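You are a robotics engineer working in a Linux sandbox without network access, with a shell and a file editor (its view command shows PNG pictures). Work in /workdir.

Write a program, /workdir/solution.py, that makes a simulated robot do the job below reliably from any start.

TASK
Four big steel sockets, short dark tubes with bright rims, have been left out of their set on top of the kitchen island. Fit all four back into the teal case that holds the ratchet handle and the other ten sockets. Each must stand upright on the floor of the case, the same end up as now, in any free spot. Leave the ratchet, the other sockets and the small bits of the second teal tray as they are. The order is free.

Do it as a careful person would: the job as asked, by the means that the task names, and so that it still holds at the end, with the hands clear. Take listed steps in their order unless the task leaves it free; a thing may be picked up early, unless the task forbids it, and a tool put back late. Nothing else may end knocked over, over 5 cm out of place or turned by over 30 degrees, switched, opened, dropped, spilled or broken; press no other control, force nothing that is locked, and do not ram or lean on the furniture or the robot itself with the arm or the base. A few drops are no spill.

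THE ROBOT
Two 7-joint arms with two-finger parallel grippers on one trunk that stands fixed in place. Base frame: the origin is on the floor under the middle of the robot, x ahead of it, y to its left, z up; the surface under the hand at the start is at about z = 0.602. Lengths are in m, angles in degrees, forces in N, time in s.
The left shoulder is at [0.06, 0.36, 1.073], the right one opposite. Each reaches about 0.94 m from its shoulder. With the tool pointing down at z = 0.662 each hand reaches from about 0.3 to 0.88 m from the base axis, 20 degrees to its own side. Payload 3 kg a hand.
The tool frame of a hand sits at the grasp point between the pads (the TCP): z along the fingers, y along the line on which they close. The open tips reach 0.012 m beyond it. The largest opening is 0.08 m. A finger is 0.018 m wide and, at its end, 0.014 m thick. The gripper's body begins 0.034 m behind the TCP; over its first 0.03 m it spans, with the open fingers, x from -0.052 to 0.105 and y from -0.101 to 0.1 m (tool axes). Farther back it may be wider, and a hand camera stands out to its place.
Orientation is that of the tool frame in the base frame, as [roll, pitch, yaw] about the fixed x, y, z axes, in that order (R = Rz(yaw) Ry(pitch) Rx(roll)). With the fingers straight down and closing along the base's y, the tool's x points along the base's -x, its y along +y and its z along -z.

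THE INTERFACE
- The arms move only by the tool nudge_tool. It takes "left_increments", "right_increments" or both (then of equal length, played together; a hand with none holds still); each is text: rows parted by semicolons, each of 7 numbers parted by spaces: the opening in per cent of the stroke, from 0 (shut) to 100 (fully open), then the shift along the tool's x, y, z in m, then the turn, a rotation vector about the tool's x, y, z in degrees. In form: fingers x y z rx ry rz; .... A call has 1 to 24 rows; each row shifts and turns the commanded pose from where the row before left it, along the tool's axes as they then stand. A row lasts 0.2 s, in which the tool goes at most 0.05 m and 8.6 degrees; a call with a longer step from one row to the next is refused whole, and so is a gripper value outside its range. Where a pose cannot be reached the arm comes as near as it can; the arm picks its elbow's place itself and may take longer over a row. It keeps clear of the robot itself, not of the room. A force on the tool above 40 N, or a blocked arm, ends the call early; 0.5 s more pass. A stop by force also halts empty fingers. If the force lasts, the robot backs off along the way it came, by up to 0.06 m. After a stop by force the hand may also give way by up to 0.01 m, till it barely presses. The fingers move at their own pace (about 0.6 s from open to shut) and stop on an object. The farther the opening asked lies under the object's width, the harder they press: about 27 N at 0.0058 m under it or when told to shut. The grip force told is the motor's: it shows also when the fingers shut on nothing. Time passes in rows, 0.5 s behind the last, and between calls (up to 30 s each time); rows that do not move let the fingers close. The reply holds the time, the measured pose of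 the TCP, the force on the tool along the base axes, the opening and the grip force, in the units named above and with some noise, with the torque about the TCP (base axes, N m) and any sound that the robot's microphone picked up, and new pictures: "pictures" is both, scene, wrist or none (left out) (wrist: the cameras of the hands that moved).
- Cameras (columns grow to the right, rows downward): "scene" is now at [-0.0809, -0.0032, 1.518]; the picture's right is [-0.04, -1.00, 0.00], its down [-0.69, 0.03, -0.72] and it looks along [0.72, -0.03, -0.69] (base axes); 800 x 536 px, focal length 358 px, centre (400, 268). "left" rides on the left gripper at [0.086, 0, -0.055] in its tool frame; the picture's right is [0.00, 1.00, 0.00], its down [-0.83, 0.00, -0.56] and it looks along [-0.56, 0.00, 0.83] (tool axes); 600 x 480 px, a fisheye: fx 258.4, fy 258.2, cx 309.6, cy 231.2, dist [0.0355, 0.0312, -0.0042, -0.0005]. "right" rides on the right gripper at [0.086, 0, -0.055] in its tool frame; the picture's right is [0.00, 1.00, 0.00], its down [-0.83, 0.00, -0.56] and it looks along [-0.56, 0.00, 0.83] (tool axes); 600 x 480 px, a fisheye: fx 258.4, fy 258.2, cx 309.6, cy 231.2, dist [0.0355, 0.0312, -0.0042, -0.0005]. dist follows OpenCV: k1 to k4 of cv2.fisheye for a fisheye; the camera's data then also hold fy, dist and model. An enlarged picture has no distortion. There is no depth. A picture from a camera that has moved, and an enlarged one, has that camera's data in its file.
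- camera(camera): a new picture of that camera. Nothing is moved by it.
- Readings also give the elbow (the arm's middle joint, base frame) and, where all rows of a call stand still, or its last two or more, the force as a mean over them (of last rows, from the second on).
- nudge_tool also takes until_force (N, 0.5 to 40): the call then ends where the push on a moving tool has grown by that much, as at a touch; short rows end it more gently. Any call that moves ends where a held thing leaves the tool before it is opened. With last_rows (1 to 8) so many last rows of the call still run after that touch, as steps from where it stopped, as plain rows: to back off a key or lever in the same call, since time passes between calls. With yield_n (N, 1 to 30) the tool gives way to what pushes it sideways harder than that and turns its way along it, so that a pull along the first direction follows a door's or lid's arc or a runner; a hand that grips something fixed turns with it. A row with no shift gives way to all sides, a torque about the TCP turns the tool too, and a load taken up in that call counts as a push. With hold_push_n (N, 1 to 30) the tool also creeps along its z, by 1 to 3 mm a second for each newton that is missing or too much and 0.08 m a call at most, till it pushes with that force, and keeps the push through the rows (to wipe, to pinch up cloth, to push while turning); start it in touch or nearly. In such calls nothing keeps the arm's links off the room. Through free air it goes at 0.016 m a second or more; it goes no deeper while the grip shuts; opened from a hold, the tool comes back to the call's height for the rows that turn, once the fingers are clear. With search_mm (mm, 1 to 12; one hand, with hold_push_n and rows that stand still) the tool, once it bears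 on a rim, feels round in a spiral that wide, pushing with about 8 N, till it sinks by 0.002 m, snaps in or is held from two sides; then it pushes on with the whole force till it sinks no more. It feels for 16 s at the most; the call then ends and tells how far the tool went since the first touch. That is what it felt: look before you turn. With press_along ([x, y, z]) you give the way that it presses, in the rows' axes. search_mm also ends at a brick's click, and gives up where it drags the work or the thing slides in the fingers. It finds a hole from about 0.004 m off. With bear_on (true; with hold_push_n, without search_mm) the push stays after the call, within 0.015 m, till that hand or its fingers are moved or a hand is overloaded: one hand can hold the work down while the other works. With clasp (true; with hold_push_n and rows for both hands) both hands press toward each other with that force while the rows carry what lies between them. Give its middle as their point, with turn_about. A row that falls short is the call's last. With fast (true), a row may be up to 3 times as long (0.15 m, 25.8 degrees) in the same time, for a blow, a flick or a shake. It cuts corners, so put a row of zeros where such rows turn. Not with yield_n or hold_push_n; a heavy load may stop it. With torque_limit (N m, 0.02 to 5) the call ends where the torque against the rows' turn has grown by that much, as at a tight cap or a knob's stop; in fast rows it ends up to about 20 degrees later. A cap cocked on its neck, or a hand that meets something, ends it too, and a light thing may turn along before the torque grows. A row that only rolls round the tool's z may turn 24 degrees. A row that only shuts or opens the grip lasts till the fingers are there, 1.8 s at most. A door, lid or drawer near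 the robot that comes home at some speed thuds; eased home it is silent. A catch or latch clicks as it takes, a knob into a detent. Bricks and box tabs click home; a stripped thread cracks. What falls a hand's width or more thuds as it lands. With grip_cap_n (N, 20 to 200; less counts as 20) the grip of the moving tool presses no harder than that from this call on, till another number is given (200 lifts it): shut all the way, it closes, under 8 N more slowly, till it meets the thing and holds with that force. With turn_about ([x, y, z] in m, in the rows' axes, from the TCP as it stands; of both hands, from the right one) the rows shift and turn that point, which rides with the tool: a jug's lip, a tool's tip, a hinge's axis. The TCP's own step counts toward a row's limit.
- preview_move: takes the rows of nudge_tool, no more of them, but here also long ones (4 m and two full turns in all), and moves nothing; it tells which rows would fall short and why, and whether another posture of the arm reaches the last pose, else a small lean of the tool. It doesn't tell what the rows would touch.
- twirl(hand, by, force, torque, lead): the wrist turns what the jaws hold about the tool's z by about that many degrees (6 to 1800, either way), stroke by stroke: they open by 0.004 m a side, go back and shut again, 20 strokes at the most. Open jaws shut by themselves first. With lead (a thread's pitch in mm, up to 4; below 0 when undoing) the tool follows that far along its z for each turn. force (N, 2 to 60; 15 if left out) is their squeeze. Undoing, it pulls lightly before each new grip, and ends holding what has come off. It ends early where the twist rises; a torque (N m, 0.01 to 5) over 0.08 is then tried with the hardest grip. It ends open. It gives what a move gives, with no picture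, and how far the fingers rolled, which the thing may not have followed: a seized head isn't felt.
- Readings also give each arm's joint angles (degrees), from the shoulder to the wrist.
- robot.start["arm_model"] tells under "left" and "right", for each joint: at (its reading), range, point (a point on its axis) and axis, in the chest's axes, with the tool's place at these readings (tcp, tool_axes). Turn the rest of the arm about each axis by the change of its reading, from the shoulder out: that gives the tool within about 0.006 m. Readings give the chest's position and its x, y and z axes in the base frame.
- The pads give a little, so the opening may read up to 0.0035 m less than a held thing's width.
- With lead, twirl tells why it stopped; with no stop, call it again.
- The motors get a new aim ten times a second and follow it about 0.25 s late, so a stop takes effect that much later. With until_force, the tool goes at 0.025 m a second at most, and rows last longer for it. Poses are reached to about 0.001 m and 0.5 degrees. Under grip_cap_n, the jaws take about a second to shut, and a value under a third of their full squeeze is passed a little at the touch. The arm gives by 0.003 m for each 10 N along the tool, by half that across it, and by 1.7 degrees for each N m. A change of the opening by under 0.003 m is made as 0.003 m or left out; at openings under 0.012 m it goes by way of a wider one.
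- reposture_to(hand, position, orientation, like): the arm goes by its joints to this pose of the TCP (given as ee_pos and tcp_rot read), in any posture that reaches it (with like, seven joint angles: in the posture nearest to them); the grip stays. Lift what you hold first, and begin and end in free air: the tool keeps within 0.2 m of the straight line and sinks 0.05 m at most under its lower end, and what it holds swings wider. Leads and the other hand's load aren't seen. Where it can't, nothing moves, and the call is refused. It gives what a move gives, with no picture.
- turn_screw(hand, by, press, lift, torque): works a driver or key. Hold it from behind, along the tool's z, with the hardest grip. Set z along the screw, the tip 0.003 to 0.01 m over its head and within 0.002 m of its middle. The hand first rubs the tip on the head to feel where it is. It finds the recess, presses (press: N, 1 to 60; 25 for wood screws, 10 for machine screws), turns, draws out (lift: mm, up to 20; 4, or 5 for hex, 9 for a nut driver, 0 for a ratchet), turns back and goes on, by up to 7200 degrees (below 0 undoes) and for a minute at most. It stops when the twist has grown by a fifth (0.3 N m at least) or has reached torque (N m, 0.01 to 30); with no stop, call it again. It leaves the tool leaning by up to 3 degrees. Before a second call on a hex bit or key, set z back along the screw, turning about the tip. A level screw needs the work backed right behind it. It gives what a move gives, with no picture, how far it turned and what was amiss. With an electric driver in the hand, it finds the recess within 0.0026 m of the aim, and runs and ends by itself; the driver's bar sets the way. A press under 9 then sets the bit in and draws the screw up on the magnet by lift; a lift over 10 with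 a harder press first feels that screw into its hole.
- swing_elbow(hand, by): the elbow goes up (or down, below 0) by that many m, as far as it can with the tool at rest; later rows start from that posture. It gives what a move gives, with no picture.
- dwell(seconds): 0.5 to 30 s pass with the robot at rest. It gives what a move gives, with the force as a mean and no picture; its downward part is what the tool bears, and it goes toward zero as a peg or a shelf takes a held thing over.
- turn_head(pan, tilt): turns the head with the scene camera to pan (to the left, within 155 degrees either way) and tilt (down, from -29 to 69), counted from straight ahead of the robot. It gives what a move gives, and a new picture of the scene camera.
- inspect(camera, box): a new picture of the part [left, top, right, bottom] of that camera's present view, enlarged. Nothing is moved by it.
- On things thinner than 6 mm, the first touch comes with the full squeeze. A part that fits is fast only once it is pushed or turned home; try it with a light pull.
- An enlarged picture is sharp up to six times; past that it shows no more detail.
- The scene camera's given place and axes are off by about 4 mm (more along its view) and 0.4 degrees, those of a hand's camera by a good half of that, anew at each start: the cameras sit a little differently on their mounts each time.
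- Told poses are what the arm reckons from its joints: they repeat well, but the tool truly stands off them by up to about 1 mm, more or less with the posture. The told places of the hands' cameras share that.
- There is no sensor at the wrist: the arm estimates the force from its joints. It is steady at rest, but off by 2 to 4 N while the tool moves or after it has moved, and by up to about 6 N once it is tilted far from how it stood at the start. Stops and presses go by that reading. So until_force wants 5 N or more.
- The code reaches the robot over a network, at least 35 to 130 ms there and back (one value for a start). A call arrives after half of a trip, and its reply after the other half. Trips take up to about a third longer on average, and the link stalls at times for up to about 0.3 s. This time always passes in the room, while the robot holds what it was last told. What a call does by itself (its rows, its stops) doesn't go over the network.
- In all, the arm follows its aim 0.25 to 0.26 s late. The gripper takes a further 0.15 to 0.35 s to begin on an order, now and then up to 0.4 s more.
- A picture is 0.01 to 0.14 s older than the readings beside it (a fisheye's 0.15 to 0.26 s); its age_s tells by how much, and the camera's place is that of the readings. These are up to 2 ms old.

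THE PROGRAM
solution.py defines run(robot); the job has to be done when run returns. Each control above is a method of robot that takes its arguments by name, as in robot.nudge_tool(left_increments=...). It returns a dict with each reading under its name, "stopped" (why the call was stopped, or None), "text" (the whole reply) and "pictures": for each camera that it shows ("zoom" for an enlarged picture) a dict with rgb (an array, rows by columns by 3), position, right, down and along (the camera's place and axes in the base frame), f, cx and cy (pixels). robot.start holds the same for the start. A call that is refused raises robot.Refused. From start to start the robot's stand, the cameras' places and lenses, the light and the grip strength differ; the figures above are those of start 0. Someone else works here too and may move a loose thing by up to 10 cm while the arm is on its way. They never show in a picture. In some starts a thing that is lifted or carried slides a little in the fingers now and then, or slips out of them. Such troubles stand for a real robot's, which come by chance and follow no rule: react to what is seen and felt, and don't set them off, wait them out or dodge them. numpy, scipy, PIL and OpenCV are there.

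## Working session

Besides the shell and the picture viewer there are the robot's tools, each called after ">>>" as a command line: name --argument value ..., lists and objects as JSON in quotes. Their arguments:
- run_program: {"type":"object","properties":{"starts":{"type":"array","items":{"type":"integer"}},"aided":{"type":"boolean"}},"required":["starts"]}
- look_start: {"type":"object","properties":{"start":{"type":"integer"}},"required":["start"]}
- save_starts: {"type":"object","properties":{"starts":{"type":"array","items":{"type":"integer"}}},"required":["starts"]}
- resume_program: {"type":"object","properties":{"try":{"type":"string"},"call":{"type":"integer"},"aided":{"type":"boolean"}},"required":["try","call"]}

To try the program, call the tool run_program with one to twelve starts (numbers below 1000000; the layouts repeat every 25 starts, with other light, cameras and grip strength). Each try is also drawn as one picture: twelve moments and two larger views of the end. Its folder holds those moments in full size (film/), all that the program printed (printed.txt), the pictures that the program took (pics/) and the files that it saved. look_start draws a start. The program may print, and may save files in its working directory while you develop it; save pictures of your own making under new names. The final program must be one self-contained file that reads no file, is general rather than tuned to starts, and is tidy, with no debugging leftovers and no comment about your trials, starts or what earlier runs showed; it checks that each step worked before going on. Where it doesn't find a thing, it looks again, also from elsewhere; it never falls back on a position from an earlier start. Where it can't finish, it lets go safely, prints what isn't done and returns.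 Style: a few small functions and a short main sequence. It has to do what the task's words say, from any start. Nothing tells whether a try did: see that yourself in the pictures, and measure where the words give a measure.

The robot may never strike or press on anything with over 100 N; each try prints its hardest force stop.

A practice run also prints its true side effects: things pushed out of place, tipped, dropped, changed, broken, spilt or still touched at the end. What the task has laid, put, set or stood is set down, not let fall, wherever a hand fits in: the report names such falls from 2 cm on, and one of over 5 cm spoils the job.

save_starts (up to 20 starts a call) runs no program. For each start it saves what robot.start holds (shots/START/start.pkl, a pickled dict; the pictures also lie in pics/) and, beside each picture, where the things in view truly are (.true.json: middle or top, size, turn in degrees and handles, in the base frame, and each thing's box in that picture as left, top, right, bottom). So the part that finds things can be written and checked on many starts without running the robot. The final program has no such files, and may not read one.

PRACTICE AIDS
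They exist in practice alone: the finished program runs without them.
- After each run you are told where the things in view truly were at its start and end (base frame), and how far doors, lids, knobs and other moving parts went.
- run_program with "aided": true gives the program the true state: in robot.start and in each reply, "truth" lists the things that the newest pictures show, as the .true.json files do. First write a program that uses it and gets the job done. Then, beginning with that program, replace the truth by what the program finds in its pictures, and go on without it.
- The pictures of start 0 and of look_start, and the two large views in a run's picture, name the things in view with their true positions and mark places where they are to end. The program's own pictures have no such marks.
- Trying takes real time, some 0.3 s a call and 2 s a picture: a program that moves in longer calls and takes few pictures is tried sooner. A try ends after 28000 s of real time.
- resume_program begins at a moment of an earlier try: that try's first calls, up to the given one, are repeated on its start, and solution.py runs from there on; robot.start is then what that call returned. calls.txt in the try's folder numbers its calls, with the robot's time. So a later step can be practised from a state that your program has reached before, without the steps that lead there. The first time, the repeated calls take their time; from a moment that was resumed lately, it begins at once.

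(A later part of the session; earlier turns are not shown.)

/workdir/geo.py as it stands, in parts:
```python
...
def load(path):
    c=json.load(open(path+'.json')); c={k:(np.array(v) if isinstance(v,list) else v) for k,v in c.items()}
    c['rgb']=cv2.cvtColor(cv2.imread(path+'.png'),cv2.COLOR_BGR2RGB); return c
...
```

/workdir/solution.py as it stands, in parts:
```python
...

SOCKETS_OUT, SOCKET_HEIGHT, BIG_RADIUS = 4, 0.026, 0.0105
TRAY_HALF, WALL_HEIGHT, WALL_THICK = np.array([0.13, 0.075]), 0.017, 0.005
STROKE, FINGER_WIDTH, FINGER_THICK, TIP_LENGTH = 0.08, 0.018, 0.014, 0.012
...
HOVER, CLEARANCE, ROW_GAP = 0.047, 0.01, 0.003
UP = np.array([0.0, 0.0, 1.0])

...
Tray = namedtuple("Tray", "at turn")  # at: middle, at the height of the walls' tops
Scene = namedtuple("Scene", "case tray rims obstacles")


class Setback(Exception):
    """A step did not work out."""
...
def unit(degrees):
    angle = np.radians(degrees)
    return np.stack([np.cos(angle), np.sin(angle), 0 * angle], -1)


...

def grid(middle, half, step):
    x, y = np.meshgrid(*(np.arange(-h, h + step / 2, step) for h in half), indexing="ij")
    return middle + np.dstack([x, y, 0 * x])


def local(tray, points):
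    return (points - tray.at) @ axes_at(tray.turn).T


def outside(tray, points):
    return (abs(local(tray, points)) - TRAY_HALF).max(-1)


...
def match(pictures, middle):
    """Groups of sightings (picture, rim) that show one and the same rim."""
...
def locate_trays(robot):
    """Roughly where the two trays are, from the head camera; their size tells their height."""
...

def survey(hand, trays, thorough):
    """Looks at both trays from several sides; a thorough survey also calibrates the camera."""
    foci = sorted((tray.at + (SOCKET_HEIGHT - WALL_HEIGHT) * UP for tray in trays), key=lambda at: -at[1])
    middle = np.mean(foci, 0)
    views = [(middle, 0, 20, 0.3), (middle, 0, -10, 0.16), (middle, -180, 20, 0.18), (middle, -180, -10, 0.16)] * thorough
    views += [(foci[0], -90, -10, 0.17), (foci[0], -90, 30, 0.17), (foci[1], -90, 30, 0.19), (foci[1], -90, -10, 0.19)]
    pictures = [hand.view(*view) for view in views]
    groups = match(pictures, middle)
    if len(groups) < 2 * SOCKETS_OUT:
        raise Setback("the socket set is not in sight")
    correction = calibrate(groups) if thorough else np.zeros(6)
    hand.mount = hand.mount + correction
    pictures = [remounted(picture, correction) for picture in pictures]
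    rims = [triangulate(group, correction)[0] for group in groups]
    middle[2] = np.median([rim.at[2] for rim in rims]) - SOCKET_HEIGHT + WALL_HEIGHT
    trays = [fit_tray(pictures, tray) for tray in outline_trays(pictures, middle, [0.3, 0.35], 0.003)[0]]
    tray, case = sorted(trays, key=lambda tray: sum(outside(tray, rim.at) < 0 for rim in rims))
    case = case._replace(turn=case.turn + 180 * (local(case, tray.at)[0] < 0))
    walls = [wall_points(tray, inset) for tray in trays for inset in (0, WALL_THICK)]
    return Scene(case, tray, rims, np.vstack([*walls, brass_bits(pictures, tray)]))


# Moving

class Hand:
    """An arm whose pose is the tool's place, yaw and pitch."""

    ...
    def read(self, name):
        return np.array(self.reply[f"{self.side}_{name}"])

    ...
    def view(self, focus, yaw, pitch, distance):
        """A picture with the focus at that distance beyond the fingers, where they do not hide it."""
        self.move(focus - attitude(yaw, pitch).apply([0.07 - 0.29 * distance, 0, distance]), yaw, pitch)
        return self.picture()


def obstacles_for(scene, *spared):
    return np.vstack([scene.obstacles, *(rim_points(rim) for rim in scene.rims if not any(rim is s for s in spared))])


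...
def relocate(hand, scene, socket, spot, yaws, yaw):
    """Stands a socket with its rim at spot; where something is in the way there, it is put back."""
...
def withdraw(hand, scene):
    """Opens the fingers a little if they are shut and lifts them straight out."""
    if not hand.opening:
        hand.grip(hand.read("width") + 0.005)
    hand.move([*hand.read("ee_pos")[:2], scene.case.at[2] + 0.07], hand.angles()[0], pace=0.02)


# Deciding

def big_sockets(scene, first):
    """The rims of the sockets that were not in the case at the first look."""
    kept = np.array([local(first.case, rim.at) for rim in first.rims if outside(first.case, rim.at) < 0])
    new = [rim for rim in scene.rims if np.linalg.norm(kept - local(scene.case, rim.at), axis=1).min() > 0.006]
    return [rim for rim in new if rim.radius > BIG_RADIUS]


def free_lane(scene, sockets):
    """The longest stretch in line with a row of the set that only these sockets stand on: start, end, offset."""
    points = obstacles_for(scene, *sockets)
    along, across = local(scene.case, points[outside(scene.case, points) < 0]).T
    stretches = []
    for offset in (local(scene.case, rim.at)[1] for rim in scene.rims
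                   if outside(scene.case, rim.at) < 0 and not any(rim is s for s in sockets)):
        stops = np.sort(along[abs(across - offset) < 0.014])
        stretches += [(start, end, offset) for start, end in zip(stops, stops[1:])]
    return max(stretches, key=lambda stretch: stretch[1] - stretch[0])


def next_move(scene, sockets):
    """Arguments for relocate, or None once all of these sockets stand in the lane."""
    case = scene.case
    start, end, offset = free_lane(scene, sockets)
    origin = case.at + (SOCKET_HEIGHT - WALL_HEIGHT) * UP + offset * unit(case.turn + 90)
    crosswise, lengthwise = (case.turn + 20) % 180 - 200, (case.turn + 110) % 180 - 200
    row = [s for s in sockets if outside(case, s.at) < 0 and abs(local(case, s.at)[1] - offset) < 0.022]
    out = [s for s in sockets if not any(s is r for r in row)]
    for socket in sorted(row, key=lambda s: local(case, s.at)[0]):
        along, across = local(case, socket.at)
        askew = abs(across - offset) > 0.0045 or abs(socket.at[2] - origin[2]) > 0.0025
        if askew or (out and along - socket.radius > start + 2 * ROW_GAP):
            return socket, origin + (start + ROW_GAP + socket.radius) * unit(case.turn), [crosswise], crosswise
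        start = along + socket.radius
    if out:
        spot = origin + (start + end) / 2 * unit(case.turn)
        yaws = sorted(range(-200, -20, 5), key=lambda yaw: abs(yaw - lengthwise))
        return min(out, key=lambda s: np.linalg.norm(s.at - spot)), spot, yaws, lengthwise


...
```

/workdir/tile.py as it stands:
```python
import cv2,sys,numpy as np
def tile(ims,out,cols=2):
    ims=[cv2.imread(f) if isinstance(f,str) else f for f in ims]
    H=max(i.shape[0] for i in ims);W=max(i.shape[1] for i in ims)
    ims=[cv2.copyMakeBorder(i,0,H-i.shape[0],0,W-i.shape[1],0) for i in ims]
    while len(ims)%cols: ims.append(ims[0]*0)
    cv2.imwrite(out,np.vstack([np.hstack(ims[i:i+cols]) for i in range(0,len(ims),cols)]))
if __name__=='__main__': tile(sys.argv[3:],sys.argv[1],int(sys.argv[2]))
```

>>> run_program --starts '[100,111]'

```text
start 100: the program ran to its end; ended at 256 s after 147 calls; force stops 0; side effects: none; picture: runs/007_start100/film.png
truly, at the start (base frame, m): nineteen mm socket middle [0.35, 0.1, 0.935], turned 90.0 degrees; inside of the socket set case top [0.4, -0.097, 0.922], turned 102.0 degrees; eighteen mm socket middle [0.41, 0.1, 0.935], turned 90.0 degrees; seventeen mm socket middle [0.47, 0.17, 0.935], turned 90.0 degrees; sixteen mm socket middle [0.4, 0.15, 0.935], turned 90.0 degrees; white packing foam block middle [0.42, 0.378, 0.942]; ratchet handle middle [0.446, -0.082, 0.931], turned 102.0 degrees; countersink middle [0.418, 0.186, 0.93], turned 156.0 degrees; eight mm socket middle [0.407, -0.13, 0.935], turned 102.0 degrees; nine mm socket middle [0.4, -0.098, 0.935], turned 102.0 degrees; countersink middle [0.362, 0.186, 0.93], turned 134.0 degrees; seven mm socket middle [0.414, -0.163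, 0.935], turned 102.0 degrees; ten mm socket middle [0.393, -0.066, 0.935], turned 102.0 degrees; socket set case middle [0.4, -0.097, 0.928], turned 102.0 degrees; six mm socket middle [0.421, -0.195, 0.935], turned 102.0 degrees; eleven mm socket middle [0.386, -0.034, 0.935], turned 102.0 degrees
truly, at the end (base frame, m): nineteen mm socket middle [0.354, -0.114, 0.935], turned 36.0 degrees; inside of the socket set case top [0.4, -0.097, 0.922], turned 102.0 degrees; eighteen mm socket middle [0.347, -0.086, 0.935], turned 36.0 degrees; seventeen mm socket middle [0.333, -0.016, 0.935], turned 57.0 degrees; sixteen mm socket middle [0.34, -0.059, 0.935], turned 101.0 degrees; ten mm socket middle [0.393, -0.066, 0.935], turned 102.0 degrees; nine mm socket middle [0.4, -0.098, 0.935], turned 102.0 degrees; eleven mm socket middle [0.386, -0.034, 0.935], turned 102.0 degrees; eight mm socket middle [0.407, -0.13, 0.935], turned 102.0 degrees; ratchet handle middle [0.446, -0.082, 0.931], turned 102.0 degrees; socket set case middle [0.4, -0.097, 0.928], turned 102.0 degrees; fifteen mm socket middle [0.359, -0.141, 0.935], turned 102.0 degrees; twelve mm socket middle [0.38, -0.001, 0.935], turned 102.0 degrees; seven mm socket middle [0.414, -0.163, 0.935], turned 102.0 degrees; fourteen mm socket middle [0.366, -0.173, 0.935], turned 102.0 degrees; six mm socket middle [0.421, -0.195, 0.935], turned 102.0 degrees
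37 14 [[202.8, 8.5, 0.2, 13.1], [190.4, -50.2, 0.0, 12.5], [246.5, -123.3, 0.1, 12.1], [241.4, -50.7, 0.3, 11.6]]
74 12 [[190.6, -49.8, -0.8, 12.6], [51.5, 49.3, 0.0, 13.0], [241.6, -49.9, -1.9, 11.6], [246.9, -123.0, -2.2, 12.0]]
102 12 [[190.7, -49.7, -0.4, 12.6], [-6.9, 48.9, 0.0, 13.1], [241.8, -50.1, -0.3, 11.6], [247.1, -122.8, -0.7, 12.0]]
133 12 [[65.7, 49.5, 1.7, 12.6], [241.9, -50.4, 2.0, 11.5], [247.1, -123.0, 1.6, 11.9], [-7.3, 49.3, -0.2, 13.2]]
160 12 [[241.8, -50.1, -0.0, 11.5], [-7.0, 48.9, 0.2, 13.1], [21.8, 49.9, 0.2, 12.6], [247.1, -122.6, -0.4, 12.0]]
196 12 [[80.4, 48.7, 0.3, 11.7], [21.7, 49.9, 0.2, 12.7], [-7.1, 48.9, 0.1, 13.2], [247.2, -123.0, -0.2, 12.0]]
222 12 [[49.4, 51.8, 0.2, 11.7], [22.0, 49.8, 0.0, 12.7], [246.9, -123.0, 0.1, 11.9], [-6.9, 48.9, -0.1, 13.2]]
256 12 [[49.3, 51.8, 0.1, 11.7], [92.8, 49.1, 0.4, 12.2], [-7.1, 49.0, 0.1, 13.2], [21.8, 49.9, -0.1, 12.7]]

start 111: the program crashed; ended at 105 s after 56 calls; force stops 0; side effects: nut socket was pushed out of place; picture: runs/007_start111/film.png
truly, at the start (base frame, m): nineteen mm socket middle [0.45, 0.05, 0.935], turned 90.0 degrees; inside of the socket set case top [0.5, -0.147, 0.922], turned 102.0 degrees; eighteen mm socket middle [0.51, 0.05, 0.935], turned 90.0 degrees; seventeen mm socket middle [0.57, 0.12, 0.935], turned 90.0 degrees; sixteen mm socket middle [0.5, 0.1, 0.935], turned 90.0 degrees; white packing foam block middle [0.52, 0.328, 0.942]; star driver bit middle [0.621, 0.135, 0.926], turned 174.0 degrees; countersink middle [0.518, 0.136, 0.93], turned 156.0 degrees; six mm socket middle [0.521, -0.245, 0.935], turned 102.0 degrees; seven mm socket middle [0.514, -0.213, 0.935], turned 102.0 degrees; thirteen mm socket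 middle [0.473, -0.255, 0.935], turned 102.0 degrees; eight mm socket middle [0.507, -0.18, 0.935], turned 102.0 degrees; fourteen mm socket middle [0.466, -0.223, 0.935], turned 102.0 degrees; star driver bit middle [0.551, 0.083, 0.926], turned 159.0 degrees; bit tray middle [0.545, 0.088, 0.927], turned 174.0 degrees; fifteen mm socket middle [0.459, -0.191, 0.935], turned 102.0 degrees
truly, at the end (base frame, m): nineteen mm socket middle [0.513, -0.215, 0.935], turned 20.0 degrees; inside of the socket set case top [0.539, -0.161, 0.922], turned 106.0 degrees; eighteen mm socket middle [0.51, 0.05, 0.935], turned 90.0 degrees; seventeen mm socket middle [0.57, 0.12, 0.935], turned 90.0 degrees; sixteen mm socket middle [0.5, 0.1, 0.935], turned 90.0 degrees; ten mm socket middle [0.53, -0.13, 0.935], turned 107.0 degrees; eleven mm socket middle [0.521, -0.099, 0.935], turned 107.0 degrees; nine mm socket middle [0.539, -0.162, 0.935], turned 106.0 degrees; twelve mm socket middle [0.511, -0.067, 0.935], turned 107.0 degrees; eight mm socket middle [0.549, -0.193, 0.935], turned 106.0 degrees; socket set case middle [0.539, -0.161, 0.928], turned 106.0 degrees; ratchet handle middle [0.584, -0.143, 0.931], turned 106.0 degrees; seven mm socket middle [0.558, -0.225, 0.935], turned 107.0 degrees; fifteen mm socket middle [0.505, -0.254, 0.935], turned 63.0 degrees; fourteen mm socket middle [0.525, -0.265, 0.935], turned 166.0 degrees; six mm socket middle [0.567, -0.257, 0.935], turned 106.0 degrees
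39 14 [[202.9, 7.9, -0.5, 13.2], [190.4, -50.7, -0.5, 12.7], [241.3, -51.4, -0.5, 11.7], [246.2, -123.9, -0.4, 12.2]]
73 8 [[241.4, -51.0, 0.0, 11.6], [190.6, -50.4, -0.0, 12.6], [246.5, -123.4, 0.0, 12.0], [52.3, 50.0, -0.6, 13.2]]
Traceback (most recent call last):
  File "solution.py", line 438, in run
    scene = survey(hand, scene[:2], False)
  File "solution.py", line 246, in survey
    raise Setback("the socket set is not in sight")
<run_path>.Setback: the socket set is not in sight
```

```bash
cd /workdir && ls runs/007_start111/pics | grep png | tr '\n' ' ' && python - <<'E'
import glob
from tile import tile
f=sorted(glob.glob('runs/007_start111/pics/*_left.png'))
print(len(f))
tile(f[10:16],'a.png',3)
E
cut -c1-150 runs/007_start111/calls.txt | sed -n 28,48p
```

```text
000_left.png 000_right.png 000_scene.png 003_scene.png 006_left.png 008_left.png 012_left.png 014_left.png 017_left.png 019_left.png 022_left.png 024_left.png 027_left.png 039_left.png 042_left.png 044_left.png 047_left.png 050_left.png 062_left.png 064_left.png 067_left.png 069_left.png 19
28 58.8 s nudge_tool
29 60.0 s nudge_tool
30 61.3 s nudge_tool
31 64.2 s nudge_tool
32 65.0 s nudge_tool
33 66.8 s nudge_tool
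34 67.5 s nudge_tool
35 69.4 s nudge_tool
36 70.2 s nudge_tool
37 72.2 s nudge_tool
38 72.9 s nudge_tool
39 82.0 s nudge_tool
40 82.7 s nudge_tool
41 83.5 s nudge_tool
42 85.0 s nudge_tool
43 86.1 s nudge_tool
44 86.8 s nudge_tool
45 89.2 s nudge_tool
46 90.3 s nudge_tool
47 91.5 s nudge_tool
48 92.8 s nudge_tool
```

View /workdir/a.png

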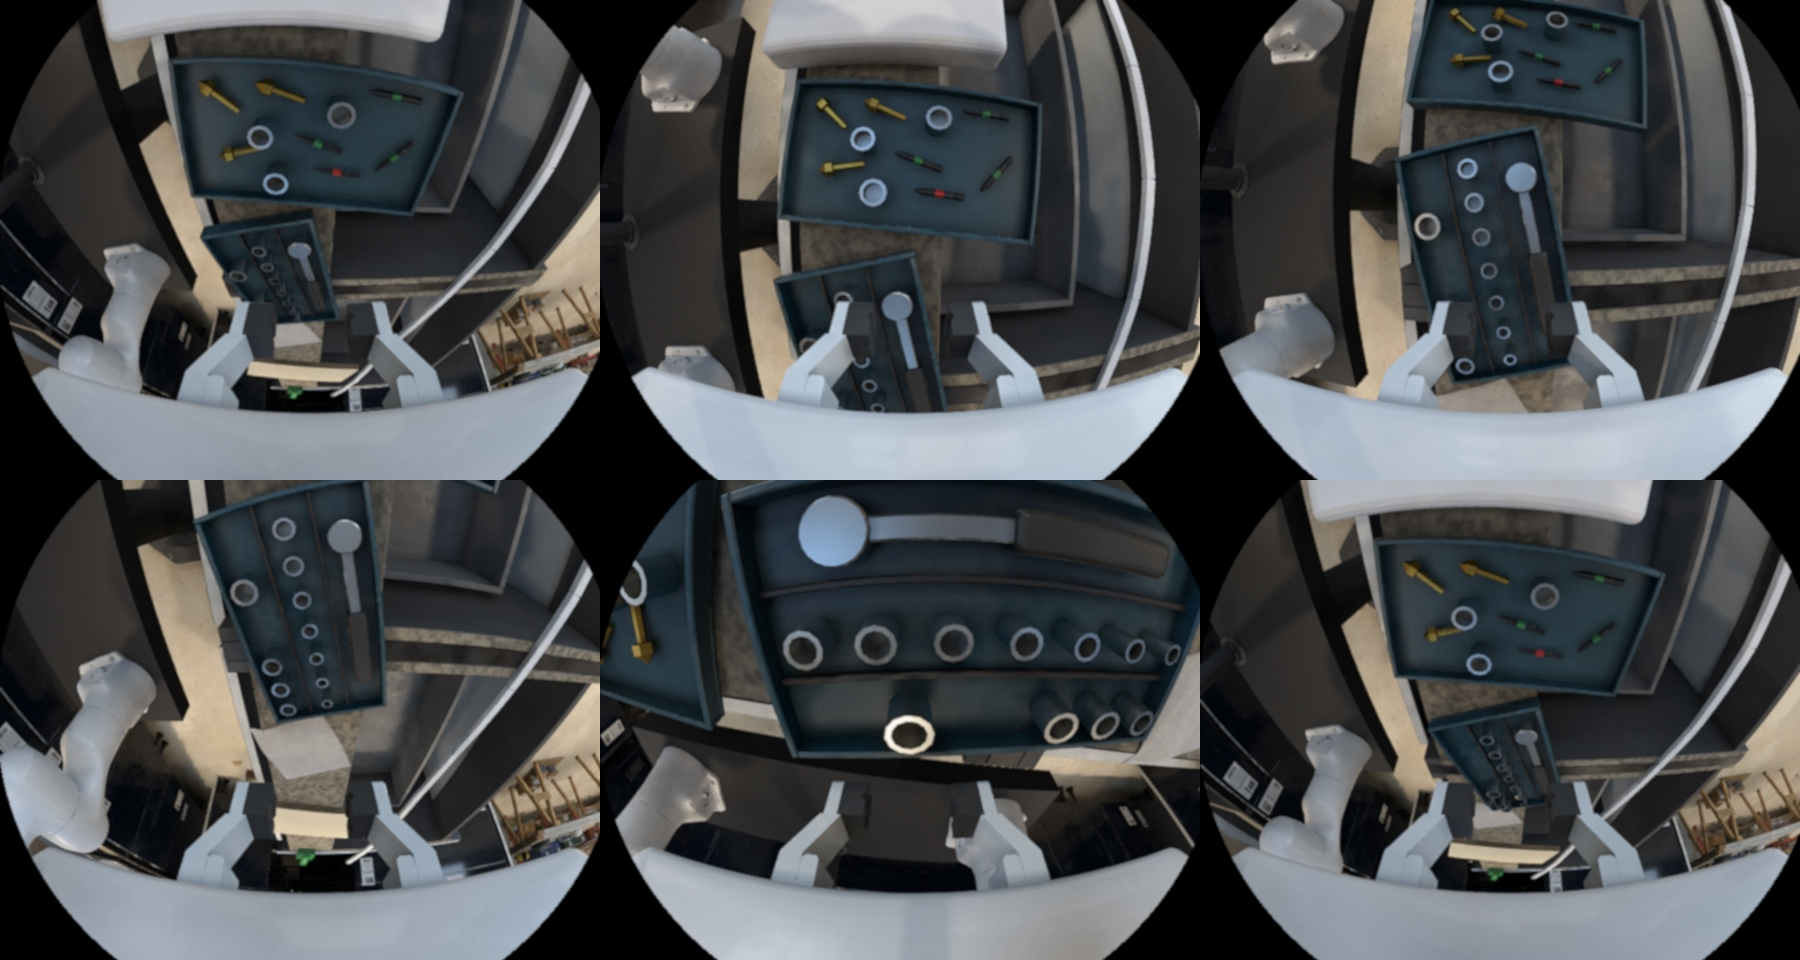

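```bash
cd /workdir && python - <<'E'
import glob,json,numpy as np
for run in ('007_start111','007_start100'):
  for f in sorted(glob.glob(f'runs/{run}/pics/*_left.json'))[1:14]:
    c=json.load(open(f));print(f[-13:-10],np.round(c['position'],3),np.round(c['along'],2),c.get('age_s'))
E
ls runs/007_start111; head -c 600 runs/007_start111/calls.txt | head -5
```

```text
006 [ 0.504 -0.009  1.333] [ 0.27  0.   -0.96] 0.193
008 [ 0.388 -0.031  1.17 ] [ 0.69  0.   -0.72] 0.172
012 [ 0.469 -0.031  1.213] [-0.24  0.   -0.97] 0.203
014 [ 0.585 -0.031  1.169] [-0.7   0.01 -0.72] 0.181
017 [0.508 0.182 1.179] [ 0.   -0.7  -0.72] 0.193
019 [0.508 0.024 1.196] [-0.   -0.07 -1.  ] 0.188
022 [ 0.482 -0.111  1.208] [-0.   -0.07 -1.  ] 0.173
024 [ 0.466 -0.03   1.198] [ 0.   -0.7  -0.72] 0.188
027 [0.458 0.135 1.05 ] [-0.05 -0.56 -0.83] 0.175
039 [0.544 0.189 1.158] [ 0.   -0.7  -0.72] 0.171
042 [0.543 0.03  1.176] [ 0.   -0.07 -1.  ] 0.183
044 [ 0.521 -0.094  1.186] [-0.   -0.07 -1.  ] 0.201
047 [ 0.5   -0.035  1.178] [-0.   -0.7  -0.72] 0.173
006 [0.415 0.023 1.336] [ 0.25 -0.   -0.97] 0.222
008 [0.293 0.023 1.171] [ 0.69  0.   -0.72] 0.223
012 [0.374 0.023 1.213] [-0.24  0.   -0.97] 0.227
014 [0.489 0.023 1.17 ] [-0.7   0.   -0.72] 0.218
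017 [0.412 0.237 1.178] [ 0.   -0.7  -0.71] 0.22
019 [0.411 0.078 1.195] [-0.   -0.07 -1.  ] 0.225
022 [ 0.374 -0.126  1.214] [-0.   -0.07 -1.  ] 0.23
024 [0.37  0.024 1.198] [-0.   -0.7  -0.72] 0.221
027 [0.384 0.178 1.05 ] [-0.24 -0.51 -0.83] 0.223
039 [0.443 0.24  1.158] [-0.   -0.7  -0.72] 0.221
042 [0.444 0.081 1.174] [-0.   -0.07 -1.  ] 0.22
045 [ 0.405 -0.12   1.192] [-0.   -0.07 -1.  ] 0.231
047 [0.399 0.015 1.178] [-0.   -0.69 -0.72] 0.219
calls.txt
film
film.png
pics
printed.txt
solution.py
1 1.6 s nudge_tool
2 4.3 s nudge_tool
3 5.3 s turn_head
4 12.9 s nudge_tool
5 13.8 s nudge_tool
```

```bash
cd /workdir && python - <<'E'
s=open('solution.py').read()
a=s.index('def survey(hand, trays, thorough):');b=s.index('    groups = match(pictures, middle)')
s=s[:a]+'''def survey(hand, trays, distance, thorough):
    """Looks at both trays from several sides; a thorough survey also calibrates the camera."""
    middle = np.mean([tray.at for tray in trays], 0) + RIM_OVER_WALL * UP
    pictures = [hand.view(middle, *view) for view in CALIBRATION_VIEWS * thorough]
    for tray, pitches in zip(sorted(trays, key=lambda tray: tray.at[1]), [(-10, 25), (25, -10)]):
        pictures += [hand.view(tray.at, closing_along(tray.turn), pitch, distance) for pitch in pitches]
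'''+s[b:]
s=s.replace('''    if len(groups) < 2 * SOCKETS_OUT:
        raise Setback("the socket set is not in sight")
''','''    if len(groups) < SOCKETS_OUT:
        return None
''')
s=s.replace("- SOCKET_HEIGHT + WALL_HEIGHT\n","- RIM_OVER_WALL\n")
s=s.replace('''

# Moving
''','''

def look(hand, trays):
    """A survey, made again from elsewhere as long as sockets are missing in it."""
    scenes = []
    for distance in 0.15, 0.19, 0.13:
        scenes.append(survey(hand, trays, distance, distance != 0.15 or not hand.mount.any()))
        if scenes[-1] and len(scenes[-1].rims) >= SOCKETS_IN + SOCKETS_OUT:
            break
    if not any(scenes):
        raise Setback("the socket set is not in sight")
    return max(filter(None, scenes), key=lambda scene: len(scene.rims))


# Moving
''')
s=s.replace("SOCKETS_OUT, SOCKET_HEIGHT, BIG_RADIUS = 4, 0.026, 0.0105","SOCKETS_IN, SOCKETS_OUT, SOCKET_HEIGHT, BIG_RADIUS = 10, 4, 0.026, 0.0105")
s=s.replace("TRAY_HALF, WALL_HEIGHT, WALL_THICK = np.array([0.13, 0.075]), 0.017, 0.005","TRAY_HALF, WALL_THICK, RIM_OVER_WALL = np.array([0.13, 0.075]), 0.005, 0.009")
s=s.replace("UP = np.array","CALIBRATION_VIEWS = [(0, 20, 0.3), (0, -10, 0.16), (-90, 15, 0.2), (-180, 20, 0.18)]  # yaw, pitch, distance\nUP = np.array")
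s=s.replace('''def grid(middle''','''def closing_along(turn):
    """The yaw, near the middle of the wrist's range, at which the fingers close along that direction."""
    return (turn + 110) % 180 - 200


def grid(middle''')
a=s.index('# Deciding')
s=s[:a]+'''# Deciding

def read_layout(scene):
    """The set's sockets and the longest free stretch in line with one of their rows, in the case's axes."""
    kept = np.array([local(scene.case, rim.at) for rim in scene.rims if outside(scene.case, rim.at) < 0])
    if len(kept) < SOCKETS_IN:
        raise Setback("the case with the ten sockets is not in sight")
    points = obstacles_for(scene)
    along, across = local(scene.case, points[outside(scene.case, points) < 0]).T
    stretches = []
    for offset in kept[:, 1]:
        stops = np.sort(along[abs(across - offset) < 0.014])
        stretches += [(start, end, offset) for start, end in zip(stops, stops[1:])]
    return Layout(kept, *max(stretches, key=lambda stretch: stretch[1] - stretch[0]))


def big_sockets(scene, layout):
    """The rims of the upright sockets that were not in the case to begin with."""
    return [rim for rim in scene.rims
            if rim.radius > BIG_RADIUS and np.linalg.norm(layout.kept - local(scene.case, rim.at), axis=1).min() > 0.006]


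def next_move(scene, layout):
    """Arguments for relocate, or None once all upright big sockets stand in the lane."""
    case, sockets, start = scene.case, big_sockets(scene, layout), layout.start
    origin = case.at + RIM_OVER_WALL * UP + layout.offset * unit(case.turn + 90)
    lengthwise, crosswise = closing_along(case.turn), closing_along(case.turn + 90)
    row = [s for s in sockets if outside(case, s.at) < 0 and abs(local(case, s.at)[1] - layout.offset) < 0.022]
    out = [s for s in sockets if not any(s is r for r in row)]
    for socket in sorted(row, key=lambda s: local(case, s.at)[0]):
        along, across = local(case, socket.at)
        askew = abs(across - layout.offset) > 0.0045 or abs(socket.at[2] - origin[2]) > 0.0025
        if askew or (out and along - socket.radius > start + 2 * ROW_GAP):
            return socket, origin + (start + ROW_GAP + socket.radius) * unit(case.turn), [crosswise], crosswise
        start = along + socket.radius
    if out:
        spot = origin + (start + layout.end) / 2 * unit(case.turn)
        yaws = sorted(range(-200, -20, 5), key=lambda yaw: abs(yaw - lengthwise))
        return min(out, key=lambda s: np.linalg.norm(s.at - spot)), spot, yaws, lengthwise


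def run(robot):
    hand, other = Hand(robot, "left"), Hand(robot, "right")
    other.move([0.35, -0.55, 1.22], 0)
    hand.move([0.45, 0.42, 1.22], 0)
    scene = look(hand, locate_trays(robot))
    layout = read_layout(scene)
    for _ in range(14):
        sockets = big_sockets(scene, layout)
        move = next_move(scene, layout)
        print(round(hand.reply["time_s"]), len(scene.rims), *sorted(np.round(np.r_[s.radius * 10, local(scene.case, s.at), s.at[2] - scene.case.at[2] - 0.009] * 1e3).astype(int).tolist() for s in sockets))
        if not move:
            break
        try:
            relocate(hand, scene, *move)
        except Setback as setback:
            print(setback, hand.reply["time_s"], hand.read("ee_pos"))
        withdraw(hand, scene)
        scene = look(hand, scene[:2])
'''
s=s.replace('''Scene = namedtuple("Scene", "case tray rims obstacles")
''','''Scene = namedtuple("Scene", "case tray rims obstacles")
Layout = namedtuple("Layout", "kept start end offset")
''')
open('solution.py','w').write(s)
E
python -c "import solution"
```

```text
(no output)
```

>>> run_program --starts '[111,109,112,117]'

```text
start 111: the program ran to its end; ended at 395 s after 232 calls; force stops 0; side effects: nut socket tipped; picture: runs/008_start111/film.png
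truly, at the start (base frame, m): nineteen mm socket middle [0.45, 0.05, 0.935], turned 90.0 degrees; inside of the socket set case top [0.5, -0.147, 0.922], turned 102.0 degrees; eighteen mm socket middle [0.51, 0.05, 0.935], turned 90.0 degrees; seventeen mm socket middle [0.57, 0.12, 0.935], turned 90.0 degrees; sixteen mm socket middle [0.5, 0.1, 0.935], turned 90.0 degrees; white packing foam block middle [0.52, 0.328, 0.942]; star driver bit middle [0.621, 0.135, 0.926], turned 174.0 degrees; countersink middle [0.518, 0.136, 0.93], turned 156.0 degrees; six mm socket middle [0.521, -0.245, 0.935], turned 102.0 degrees; seven mm socket middle [0.514, -0.213, 0.935], turned 102.0 degrees; thirteen mm socket middle [0.473, -0.255, 0.935], turned 102.0 degrees; eight mm socket middle [0.507, -0.18, 0.935], turned 102.0 degrees; fourteen mm socket middle [0.466, -0.223, 0.935], turned 102.0 degrees; star driver bit middle [0.551, 0.083, 0.926], turned 159.0 degrees; bit tray middle [0.545, 0.088, 0.927], turned 174.0 degrees; fifteen mm socket middle [0.459, -0.191, 0.935], turned 102.0 degrees
truly, at the end (base frame, m): nineteen mm socket middle [0.453, -0.162, 0.935], turned 16.0 degrees; inside of the socket set case top [0.5, -0.146, 0.922], turned 102.0 degrees; eighteen mm socket middle [0.448, -0.133, 0.935], turned 34.0 degrees; seventeen mm socket middle [0.553, 0.111, 0.934], turned 164.0 degrees; sixteen mm socket middle [0.442, -0.107, 0.935], turned 89.0 degrees; star driver bit middle [0.551, 0.083, 0.926], turned 159.0 degrees; bit tray middle [0.545, 0.088, 0.927], turned 174.0 degrees; cross driver bit middle [0.572, 0.05, 0.926], turned 172.0 degrees; countersink middle [0.518, 0.136, 0.93], turned 156.0 degrees; countersink middle [0.475,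 0.078, 0.93], turned -173.0 degrees; star driver bit middle [0.63, 0.071, 0.926], turned -134.0 degrees; countersink middle [0.462, 0.136, 0.93], turned 134.0 degrees; star driver bit middle [0.621, 0.135, 0.926], turned 174.0 degrees; twelve mm socket middle [0.48, -0.05, 0.935], turned 102.0 degrees; eleven mm socket middle [0.487, -0.082, 0.935], turned 102.0 degrees; ten mm socket middle [0.494, -0.114, 0.935], turned 102.0 degrees
35 14 [117, 242, -51, 0] [122, 247, -124, 0] [126, 191, -50, 0] [132, 203, 8, 0]
70 14 [118, 242, -50, 0] [120, 247, -123, 0] [127, 191, -50, 0] [132, 51, 50, 0]
98 14 [117, 242, -50, 0] [120, 247, -123, 0] [127, 191, -49, 0] [132, -7, 50, 0]
127 14 [118, 242, -50, 0] [121, 247, -123, 0] [128, 67, 49, 0] [132, -7, 50, 0]
155 14 [118, 242, -50, 0] [120, 247, -123, 1] [128, 27, 49, 0] [132, -7, 50, 0]
182 14 [118, 242, -50, 0] [120, 247, -123, 0] [127, 22, 49, 0] [132, -7, 50, 0]
the socket slipped out of the fingers 195.2 [0.4998 0.0983 0.9705]
209 14 [117, 238, -49, 0] [120, 247, -123, 0] [127, 22, 49, 0] [132, -7, 50, 0]
246 14 [117, 236, -48, 1] [120, 246, -121, 0] [128, 22, 49, -1] [132, -7, 50, -1]
278 14 [120, 80, 49, -1] [120, 246, -121, 0] [127, 22, 49, 0] [132, -7, 49, 0]
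306 14 [117, 49, 49, 0] [120, 246, -121, 0] [127, 22, 49, 0] [132, -7, 49, 0]
the socket slipped out of the fingers 318.8 [0.5283 0.0643 0.971 ]
395 13 [118, 49, 49, 0] [128, 22, 49, 0] [132, -7, 50, 0]

start 109: the program ran to its end; ended at 296 s after 173 calls; force stops 0; side effects: none; picture: runs/008_start109/film.png
truly, at the start (base frame, m): nineteen mm socket middle [0.35, 0.1, 0.935], turned 90.0 degrees; inside of the socket set case top [0.4, -0.097, 0.922], turned 102.0 degrees; eighteen mm socket middle [0.41, 0.1, 0.935], turned 90.0 degrees; seventeen mm socket middle [0.47, 0.17, 0.935], turned 90.0 degrees; sixteen mm socket middle [0.4, 0.15, 0.935], turned 90.0 degrees; white packing foam block middle [0.42, 0.378, 0.942]; ratchet handle middle [0.446, -0.082, 0.931], turned 102.0 degrees; seven mm socket middle [0.414, -0.163, 0.935], turned 102.0 degrees; eight mm socket middle [0.407, -0.131, 0.935], turned 102.0 degrees; six mm socket middle [0.421, -0.195, 0.935], turned 102.0 degrees; star driver bit middle [0.521, 0.184, 0.926], turned 174.0 degrees; nine mm socket middle [0.4, -0.098, 0.935], turned 102.0 degrees; ten mm socket middle [0.393, -0.066, 0.935], turned 102.0 degrees; socket set case middle [0.4, -0.097, 0.928], turned 102.0 degrees; fourteen mm socket middle [0.366, -0.173, 0.935], turned 102.0 degrees; fifteen mm socket middle [0.359, -0.141, 0.935], turned 102.0 degrees
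truly, at the end (base frame, m): nineteen mm socket middle [0.352, -0.114, 0.935], turned 43.0 degrees; inside of the socket set case top [0.4, -0.097, 0.922], turned 102.0 degrees; eighteen mm socket middle [0.347, -0.086, 0.935], turned 26.0 degrees; seventeen mm socket middle [0.333, -0.017, 0.935], turned 53.0 degrees; sixteen mm socket middle [0.342, -0.059, 0.935], turned 31.0 degrees; star driver bit middle [0.451, 0.133, 0.926], turned 159.0 degrees; bit tray middle [0.445, 0.138, 0.927], turned 174.0 degrees; countersink middle [0.418, 0.186, 0.93], turned 156.0 degrees; cross driver bit middle [0.472, 0.1, 0.926], turned 172.0 degrees; countersink middle [0.375, 0.128, 0.93], turned -173.0 degrees; star driver bit middle [0.53, 0.121, 0.926], turned -134.0 degrees; countersink middle [0.362, 0.186, 0.93], turned 134.0 degrees; star driver bit middle [0.521, 0.184, 0.926], turned 174.0 degrees; twelve mm socket middle [0.38, -0.001, 0.935], turned 102.0 degrees; eleven mm socket middle [0.386, -0.034, 0.935], turned 102.0 degrees; ten mm socket middle [0.393, -0.066, 0.935], turned 102.0 degrees
35 14 [115, 242, -51, -1] [120, 247, -124, -1] [125, 191, -51, 0] [130, 203, 8, 0]
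70 14 [115, 242, -51, 0] [119, 247, -123, -1] [124, 191, -50, 0] [130, 51, 50, 0]
101 14 [115, 242, -50, 0] [119, 247, -123, -1] [124, 191, -50, 0] [130, -7, 50, 0]
the socket is no longer where it was 107.2 [0.4086 0.1004 0.9953]
120 14 [115, 242, -51, 0] [119, 247, -123, 0] [124, 193, -20, 0] [131, -7, 51, 0]
149 14 [115, 242, -50, 0] [120, 247, -123, -1] [125, 66, 49, 0] [130, -7, 50, 0]
177 14 [115, 242, -50, -1] [120, 247, -123, -1] [125, 22, 49, 0] [130, -7, 50, 0]
the socket slipped out of the fingers 191.9 [0.3508 0.0144 0.9707]
205 14 [115, 151, 14, -5] [120, 247, -123, -1] [126, 22, 49, 0] [130, -7, 50, 0]
236 14 [116, 79, 50, 0] [119, 247, -123, -1] [125, 22, 49, 0] [130, -7, 50, 0]
264 14 [115, 49, 49, 0] [120, 247, -123, -1] [126, 22, 49, 0] [130, -7, 50, 0]
296 14 [116, 49, 49, 0] [121, 92, 50, 0] [126, 22, 49, 0] [131, -7, 50, 0]

start 112: the program ran to its end; ended at 246 s after 145 calls; force stops 0; side effects: countersink was pushed out of place; picture: runs/008_start112/film.png
truly, at the start (base frame, m): nineteen mm socket middle [0.35, 0.1, 0.935], turned 90.0 degrees; inside of the socket set case top [0.4, -0.097, 0.922], turned 102.0 degrees; eighteen mm socket middle [0.41, 0.1, 0.935], turned 90.0 degrees; seventeen mm socket middle [0.47, 0.17, 0.935], turned 90.0 degrees; sixteen mm socket middle [0.4, 0.15, 0.935], turned 90.0 degrees; white packing foam block middle [0.42, 0.378, 0.942]; countersink middle [0.418, 0.186, 0.93], turned 156.0 degrees; countersink middle [0.362, 0.186, 0.93], turned 134.0 degrees; star driver bit middle [0.521, 0.185, 0.926], turned 174.0 degrees; bit tray middle [0.445, 0.138, 0.927], turned 174.0 degrees; star driver bit middle [0.451, 0.133, 0.926], turned 159.0 degrees; countersink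 middle [0.375, 0.128, 0.93], turned -173.0 degrees; cross driver bit middle [0.472, 0.1, 0.926], turned 172.0 degrees; star driver bit middle [0.53, 0.121, 0.926], turned -134.0 degrees; white trim strip middle [0.655, -0.184, 0.922], turned 90.0 degrees; ratchet handle middle [0.446, -0.082, 0.931], turned 102.0 degrees
truly, at the end (base frame, m): nineteen mm socket middle [0.355, -0.114, 0.935], turned 42.0 degrees; inside of the socket set case top [0.4, -0.097, 0.922], turned 102.0 degrees; eighteen mm socket middle [0.348, -0.087, 0.935], turned 36.0 degrees; seventeen mm socket middle [0.333, -0.017, 0.935], turned 53.0 degrees; sixteen mm socket middle [0.343, -0.059, 0.935], turned 101.0 degrees; star driver bit middle [0.451, 0.133, 0.926], turned 159.0 degrees; bit tray middle [0.445, 0.138, 0.927], turned 174.0 degrees; countersink middle [0.418, 0.186, 0.93], turned 156.0 degrees; cross driver bit middle [0.472, 0.1, 0.926], turned 172.0 degrees; countersink middle [0.375, 0.134, 0.93], turned -171.0 degrees; star driver bit middle [0.53, 0.121, 0.926], turned -134.0 degrees; star driver bit middle [0.521, 0.185, 0.926], turned 174.0 degrees; countersink middle [0.362, 0.186, 0.93], turned 134.0 degrees; twelve mm socket middle [0.38, -0.001, 0.935], turned 102.0 degrees; eleven mm socket middle [0.387, -0.034, 0.935], turned 102.0 degrees; ten mm socket middle [0.393, -0.066, 0.935], turned 102.0 degrees
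36 14 [116, 242, -51, -1] [122, 247, -124, -1] [126, 191, -51, 0] [131, 203, 8, 0]
70 14 [117, 242, -51, 0] [119, 247, -123, 0] [126, 191, -50, 0] [132, 51, 49, -1]
98 14 [117, 242, -51, -1] [120, 247, -124, -1] [126, 191, -50, -1] [131, -8, 48, 0]
127 14 [117, 242, -51, 0] [120, 247, -124, 0] [126, 65, 51, 0] [132, -7, 48, 0]
155 14 [117, 242, -50, -1] [120, 247, -123, -1] [127, 21, 49, 0] [131, -7, 48, 0]
186 14 [118, 79, 50, 0] [120, 247, -123, 0] [127, 21, 49, 0] [132, -8, 48, 0]
215 14 [117, 49, 49, 0] [120, 247, -124, 0] [127, 21, 49, 0] [132, -7, 48, 0]
246 14 [116, 48, 49, 0] [123, 92, 49, 0] [127, 21, 49, 0] [131, -7, 48, 0]

start 117: the program ran to its end; ended at 245 s after 145 calls; force stops 1, the hardest at 40 N; side effects: none; picture: runs/008_start117/film.png
truly, at the start (base frame, m): nineteen mm socket middle [0.3, 0.1, 0.935], turned 90.0 degrees; inside of the socket set case top [0.35, -0.097, 0.922], turned 102.0 degrees; eighteen mm socket middle [0.36, 0.1, 0.935], turned 90.0 degrees; seventeen mm socket middle [0.42, 0.17, 0.935], turned 90.0 degrees; sixteen mm socket middle [0.35, 0.15, 0.935], turned 90.0 degrees; white packing foam block middle [0.37, 0.378, 0.942]; white trim strip middle [0.605, -0.184, 0.922], turned 90.0 degrees; ratchet handle middle [0.396, -0.082, 0.931], turned 102.0 degrees; star driver bit middle [0.471, 0.185, 0.926], turned 174.0 degrees; countersink middle [0.368, 0.186, 0.93], turned 156.0 degrees; countersink middle [0.312, 0.186, 0.93], turned 134.0 degrees; eight mm socket middle [0.357, -0.13, 0.935], turned 102.0 degrees; seven mm socket middle [0.364, -0.163, 0.935], turned 102.0 degrees; nine mm socket middle [0.35, -0.098, 0.935], turned 102.0 degrees; six mm socket middle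 [0.371, -0.195, 0.935], turned 102.0 degrees; star driver bit middle [0.401, 0.133, 0.926], turned 159.0 degrees
truly, at the end (base frame, m): nineteen mm socket middle [0.303, -0.114, 0.935], turned 17.0 degrees; inside of the socket set case top [0.35, -0.097, 0.922], turned 102.0 degrees; eighteen mm socket middle [0.297, -0.086, 0.935], turned 35.0 degrees; seventeen mm socket middle [0.283, -0.016, 0.935], turned 52.0 degrees; sixteen mm socket middle [0.292, -0.059, 0.935], turned 102.0 degrees; star driver bit middle [0.401, 0.133, 0.926], turned 159.0 degrees; bit tray middle [0.395, 0.138, 0.927], turned 174.0 degrees; countersink middle [0.368, 0.186, 0.93], turned 156.0 degrees; cross driver bit middle [0.422, 0.1, 0.926], turned 172.0 degrees; countersink middle [0.325, 0.128, 0.93], turned -173.0 degrees; star driver bit middle [0.48, 0.121, 0.926], turned -134.0 degrees; countersink middle [0.312, 0.186, 0.93], turned 134.0 degrees; star driver bit middle [0.471, 0.185, 0.926], turned 174.0 degrees; twelve mm socket middle [0.33, -0.001, 0.935], turned 102.0 degrees; eleven mm socket middle [0.336, -0.034, 0.935], turned 102.0 degrees; ten mm socket middle [0.343, -0.066, 0.935], turned 102.0 degrees
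34 14 [116, 241, -51, 0] [121, 247, -124, 0] [125, 190, -50, 0] [131, 203, 8, 0]
70 14 [116, 241, -51, 0] [120, 247, -123, 0] [126, 191, -50, 0] [131, 51, 49, 0]
98 14 [117, 242, -51, 0] [120, 247, -123, 0] [126, 191, -50, 0] [132, -7, 50, 0]
127 14 [116, 241, -51, 0] [120, 247, -123, -1] [126, 65, 50, 0] [131, -7, 50, 0]
156 14 [116, 241, -51, 0] [120, 247, -123, 0] [127, 21, 50, 0] [131, -7, 50, 0]
187 14 [118, 80, 49, 0] [120, 247, -123, -1] [126, 21, 50, 0] [131, -7, 50, 0]
215 14 [116, 49, 50, 0] [120, 247, -123, -1] [127, 22, 50, 0] [131, -7, 50, 0]
245 14 [117, 49, 50, 0] [123, 93, 49, 0] [127, 22, 50, 0] [131, -7, 50, 0]
```

```bash
cd /workdir && cp solution.py main.py && cat > devtail.py <<'E'


_run = run


def run(robot):
    log = open("log.txt", "w")

    class Spy:
        Refused, start, count = robot.Refused, robot.start, 0

        def __getattr__(self, name):
            def call(**kw):
                r = getattr(robot, name)(**kw)
                Spy.count += 1
                if "left_ee_pos" in r:
                    rows = kw.get("left_increments", "").count(";") + 1
                    t = r.get("truth") or []
                    t = t["things"] if isinstance(t, dict) else t
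                    near = [(x["name"][:9], np.round((np.array(x["centre"]) - r["left_ee_pos"]) * 1e3).astype(int).tolist(), x.get("tilt")) for x in t
                            if "centre" in x and "case" not in x["name"] and "tray" not in x["name"] and np.linalg.norm(np.array(x["centre"]) - r["left_ee_pos"]) < 0.06]
                    print(Spy.count, r["time_s"], name[:5], rows, "uf" * ("until_force" in kw), "PIC" * bool(r.get("pictures")), r["left_ee_pos"], [round(x) for x in r["left_tcp_rot"]], r["left_width"],
                          [round(x) for x in r["left_contact_force"]], (r["stopped"] or "")[:90], *near, file=log, flush=True)
                return r
            return call
    _run(Spy())
E
cat > dev.sh <<'E'
#!/bin/sh
cd /workdir && cat main.py devtail.py > solution.py && python -c "import solution"
E
chmod +x dev.sh && ./dev.sh; python - <<'E'
import glob
from tile import tile
f=sorted(glob.glob('runs/008_start112/pics/*_left.png'))
print([x[-12:-9] for x in f])
tile([f[8],f[18],f[28],f[29+2]],'a.png',2)
E
```

```text
['000', '006', '008', '011', '013', '016', '018', '021', '023', '026', '038', '041', '043', '046', '049', '061', '063', '066', '068', '071', '083', '085', '087', '090', '093', '104', '107', '109', '111', '114', '125', '127', '130', '132', '135', '146', '148', '150', '152', '155', '166', '168', '170', '172']
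```

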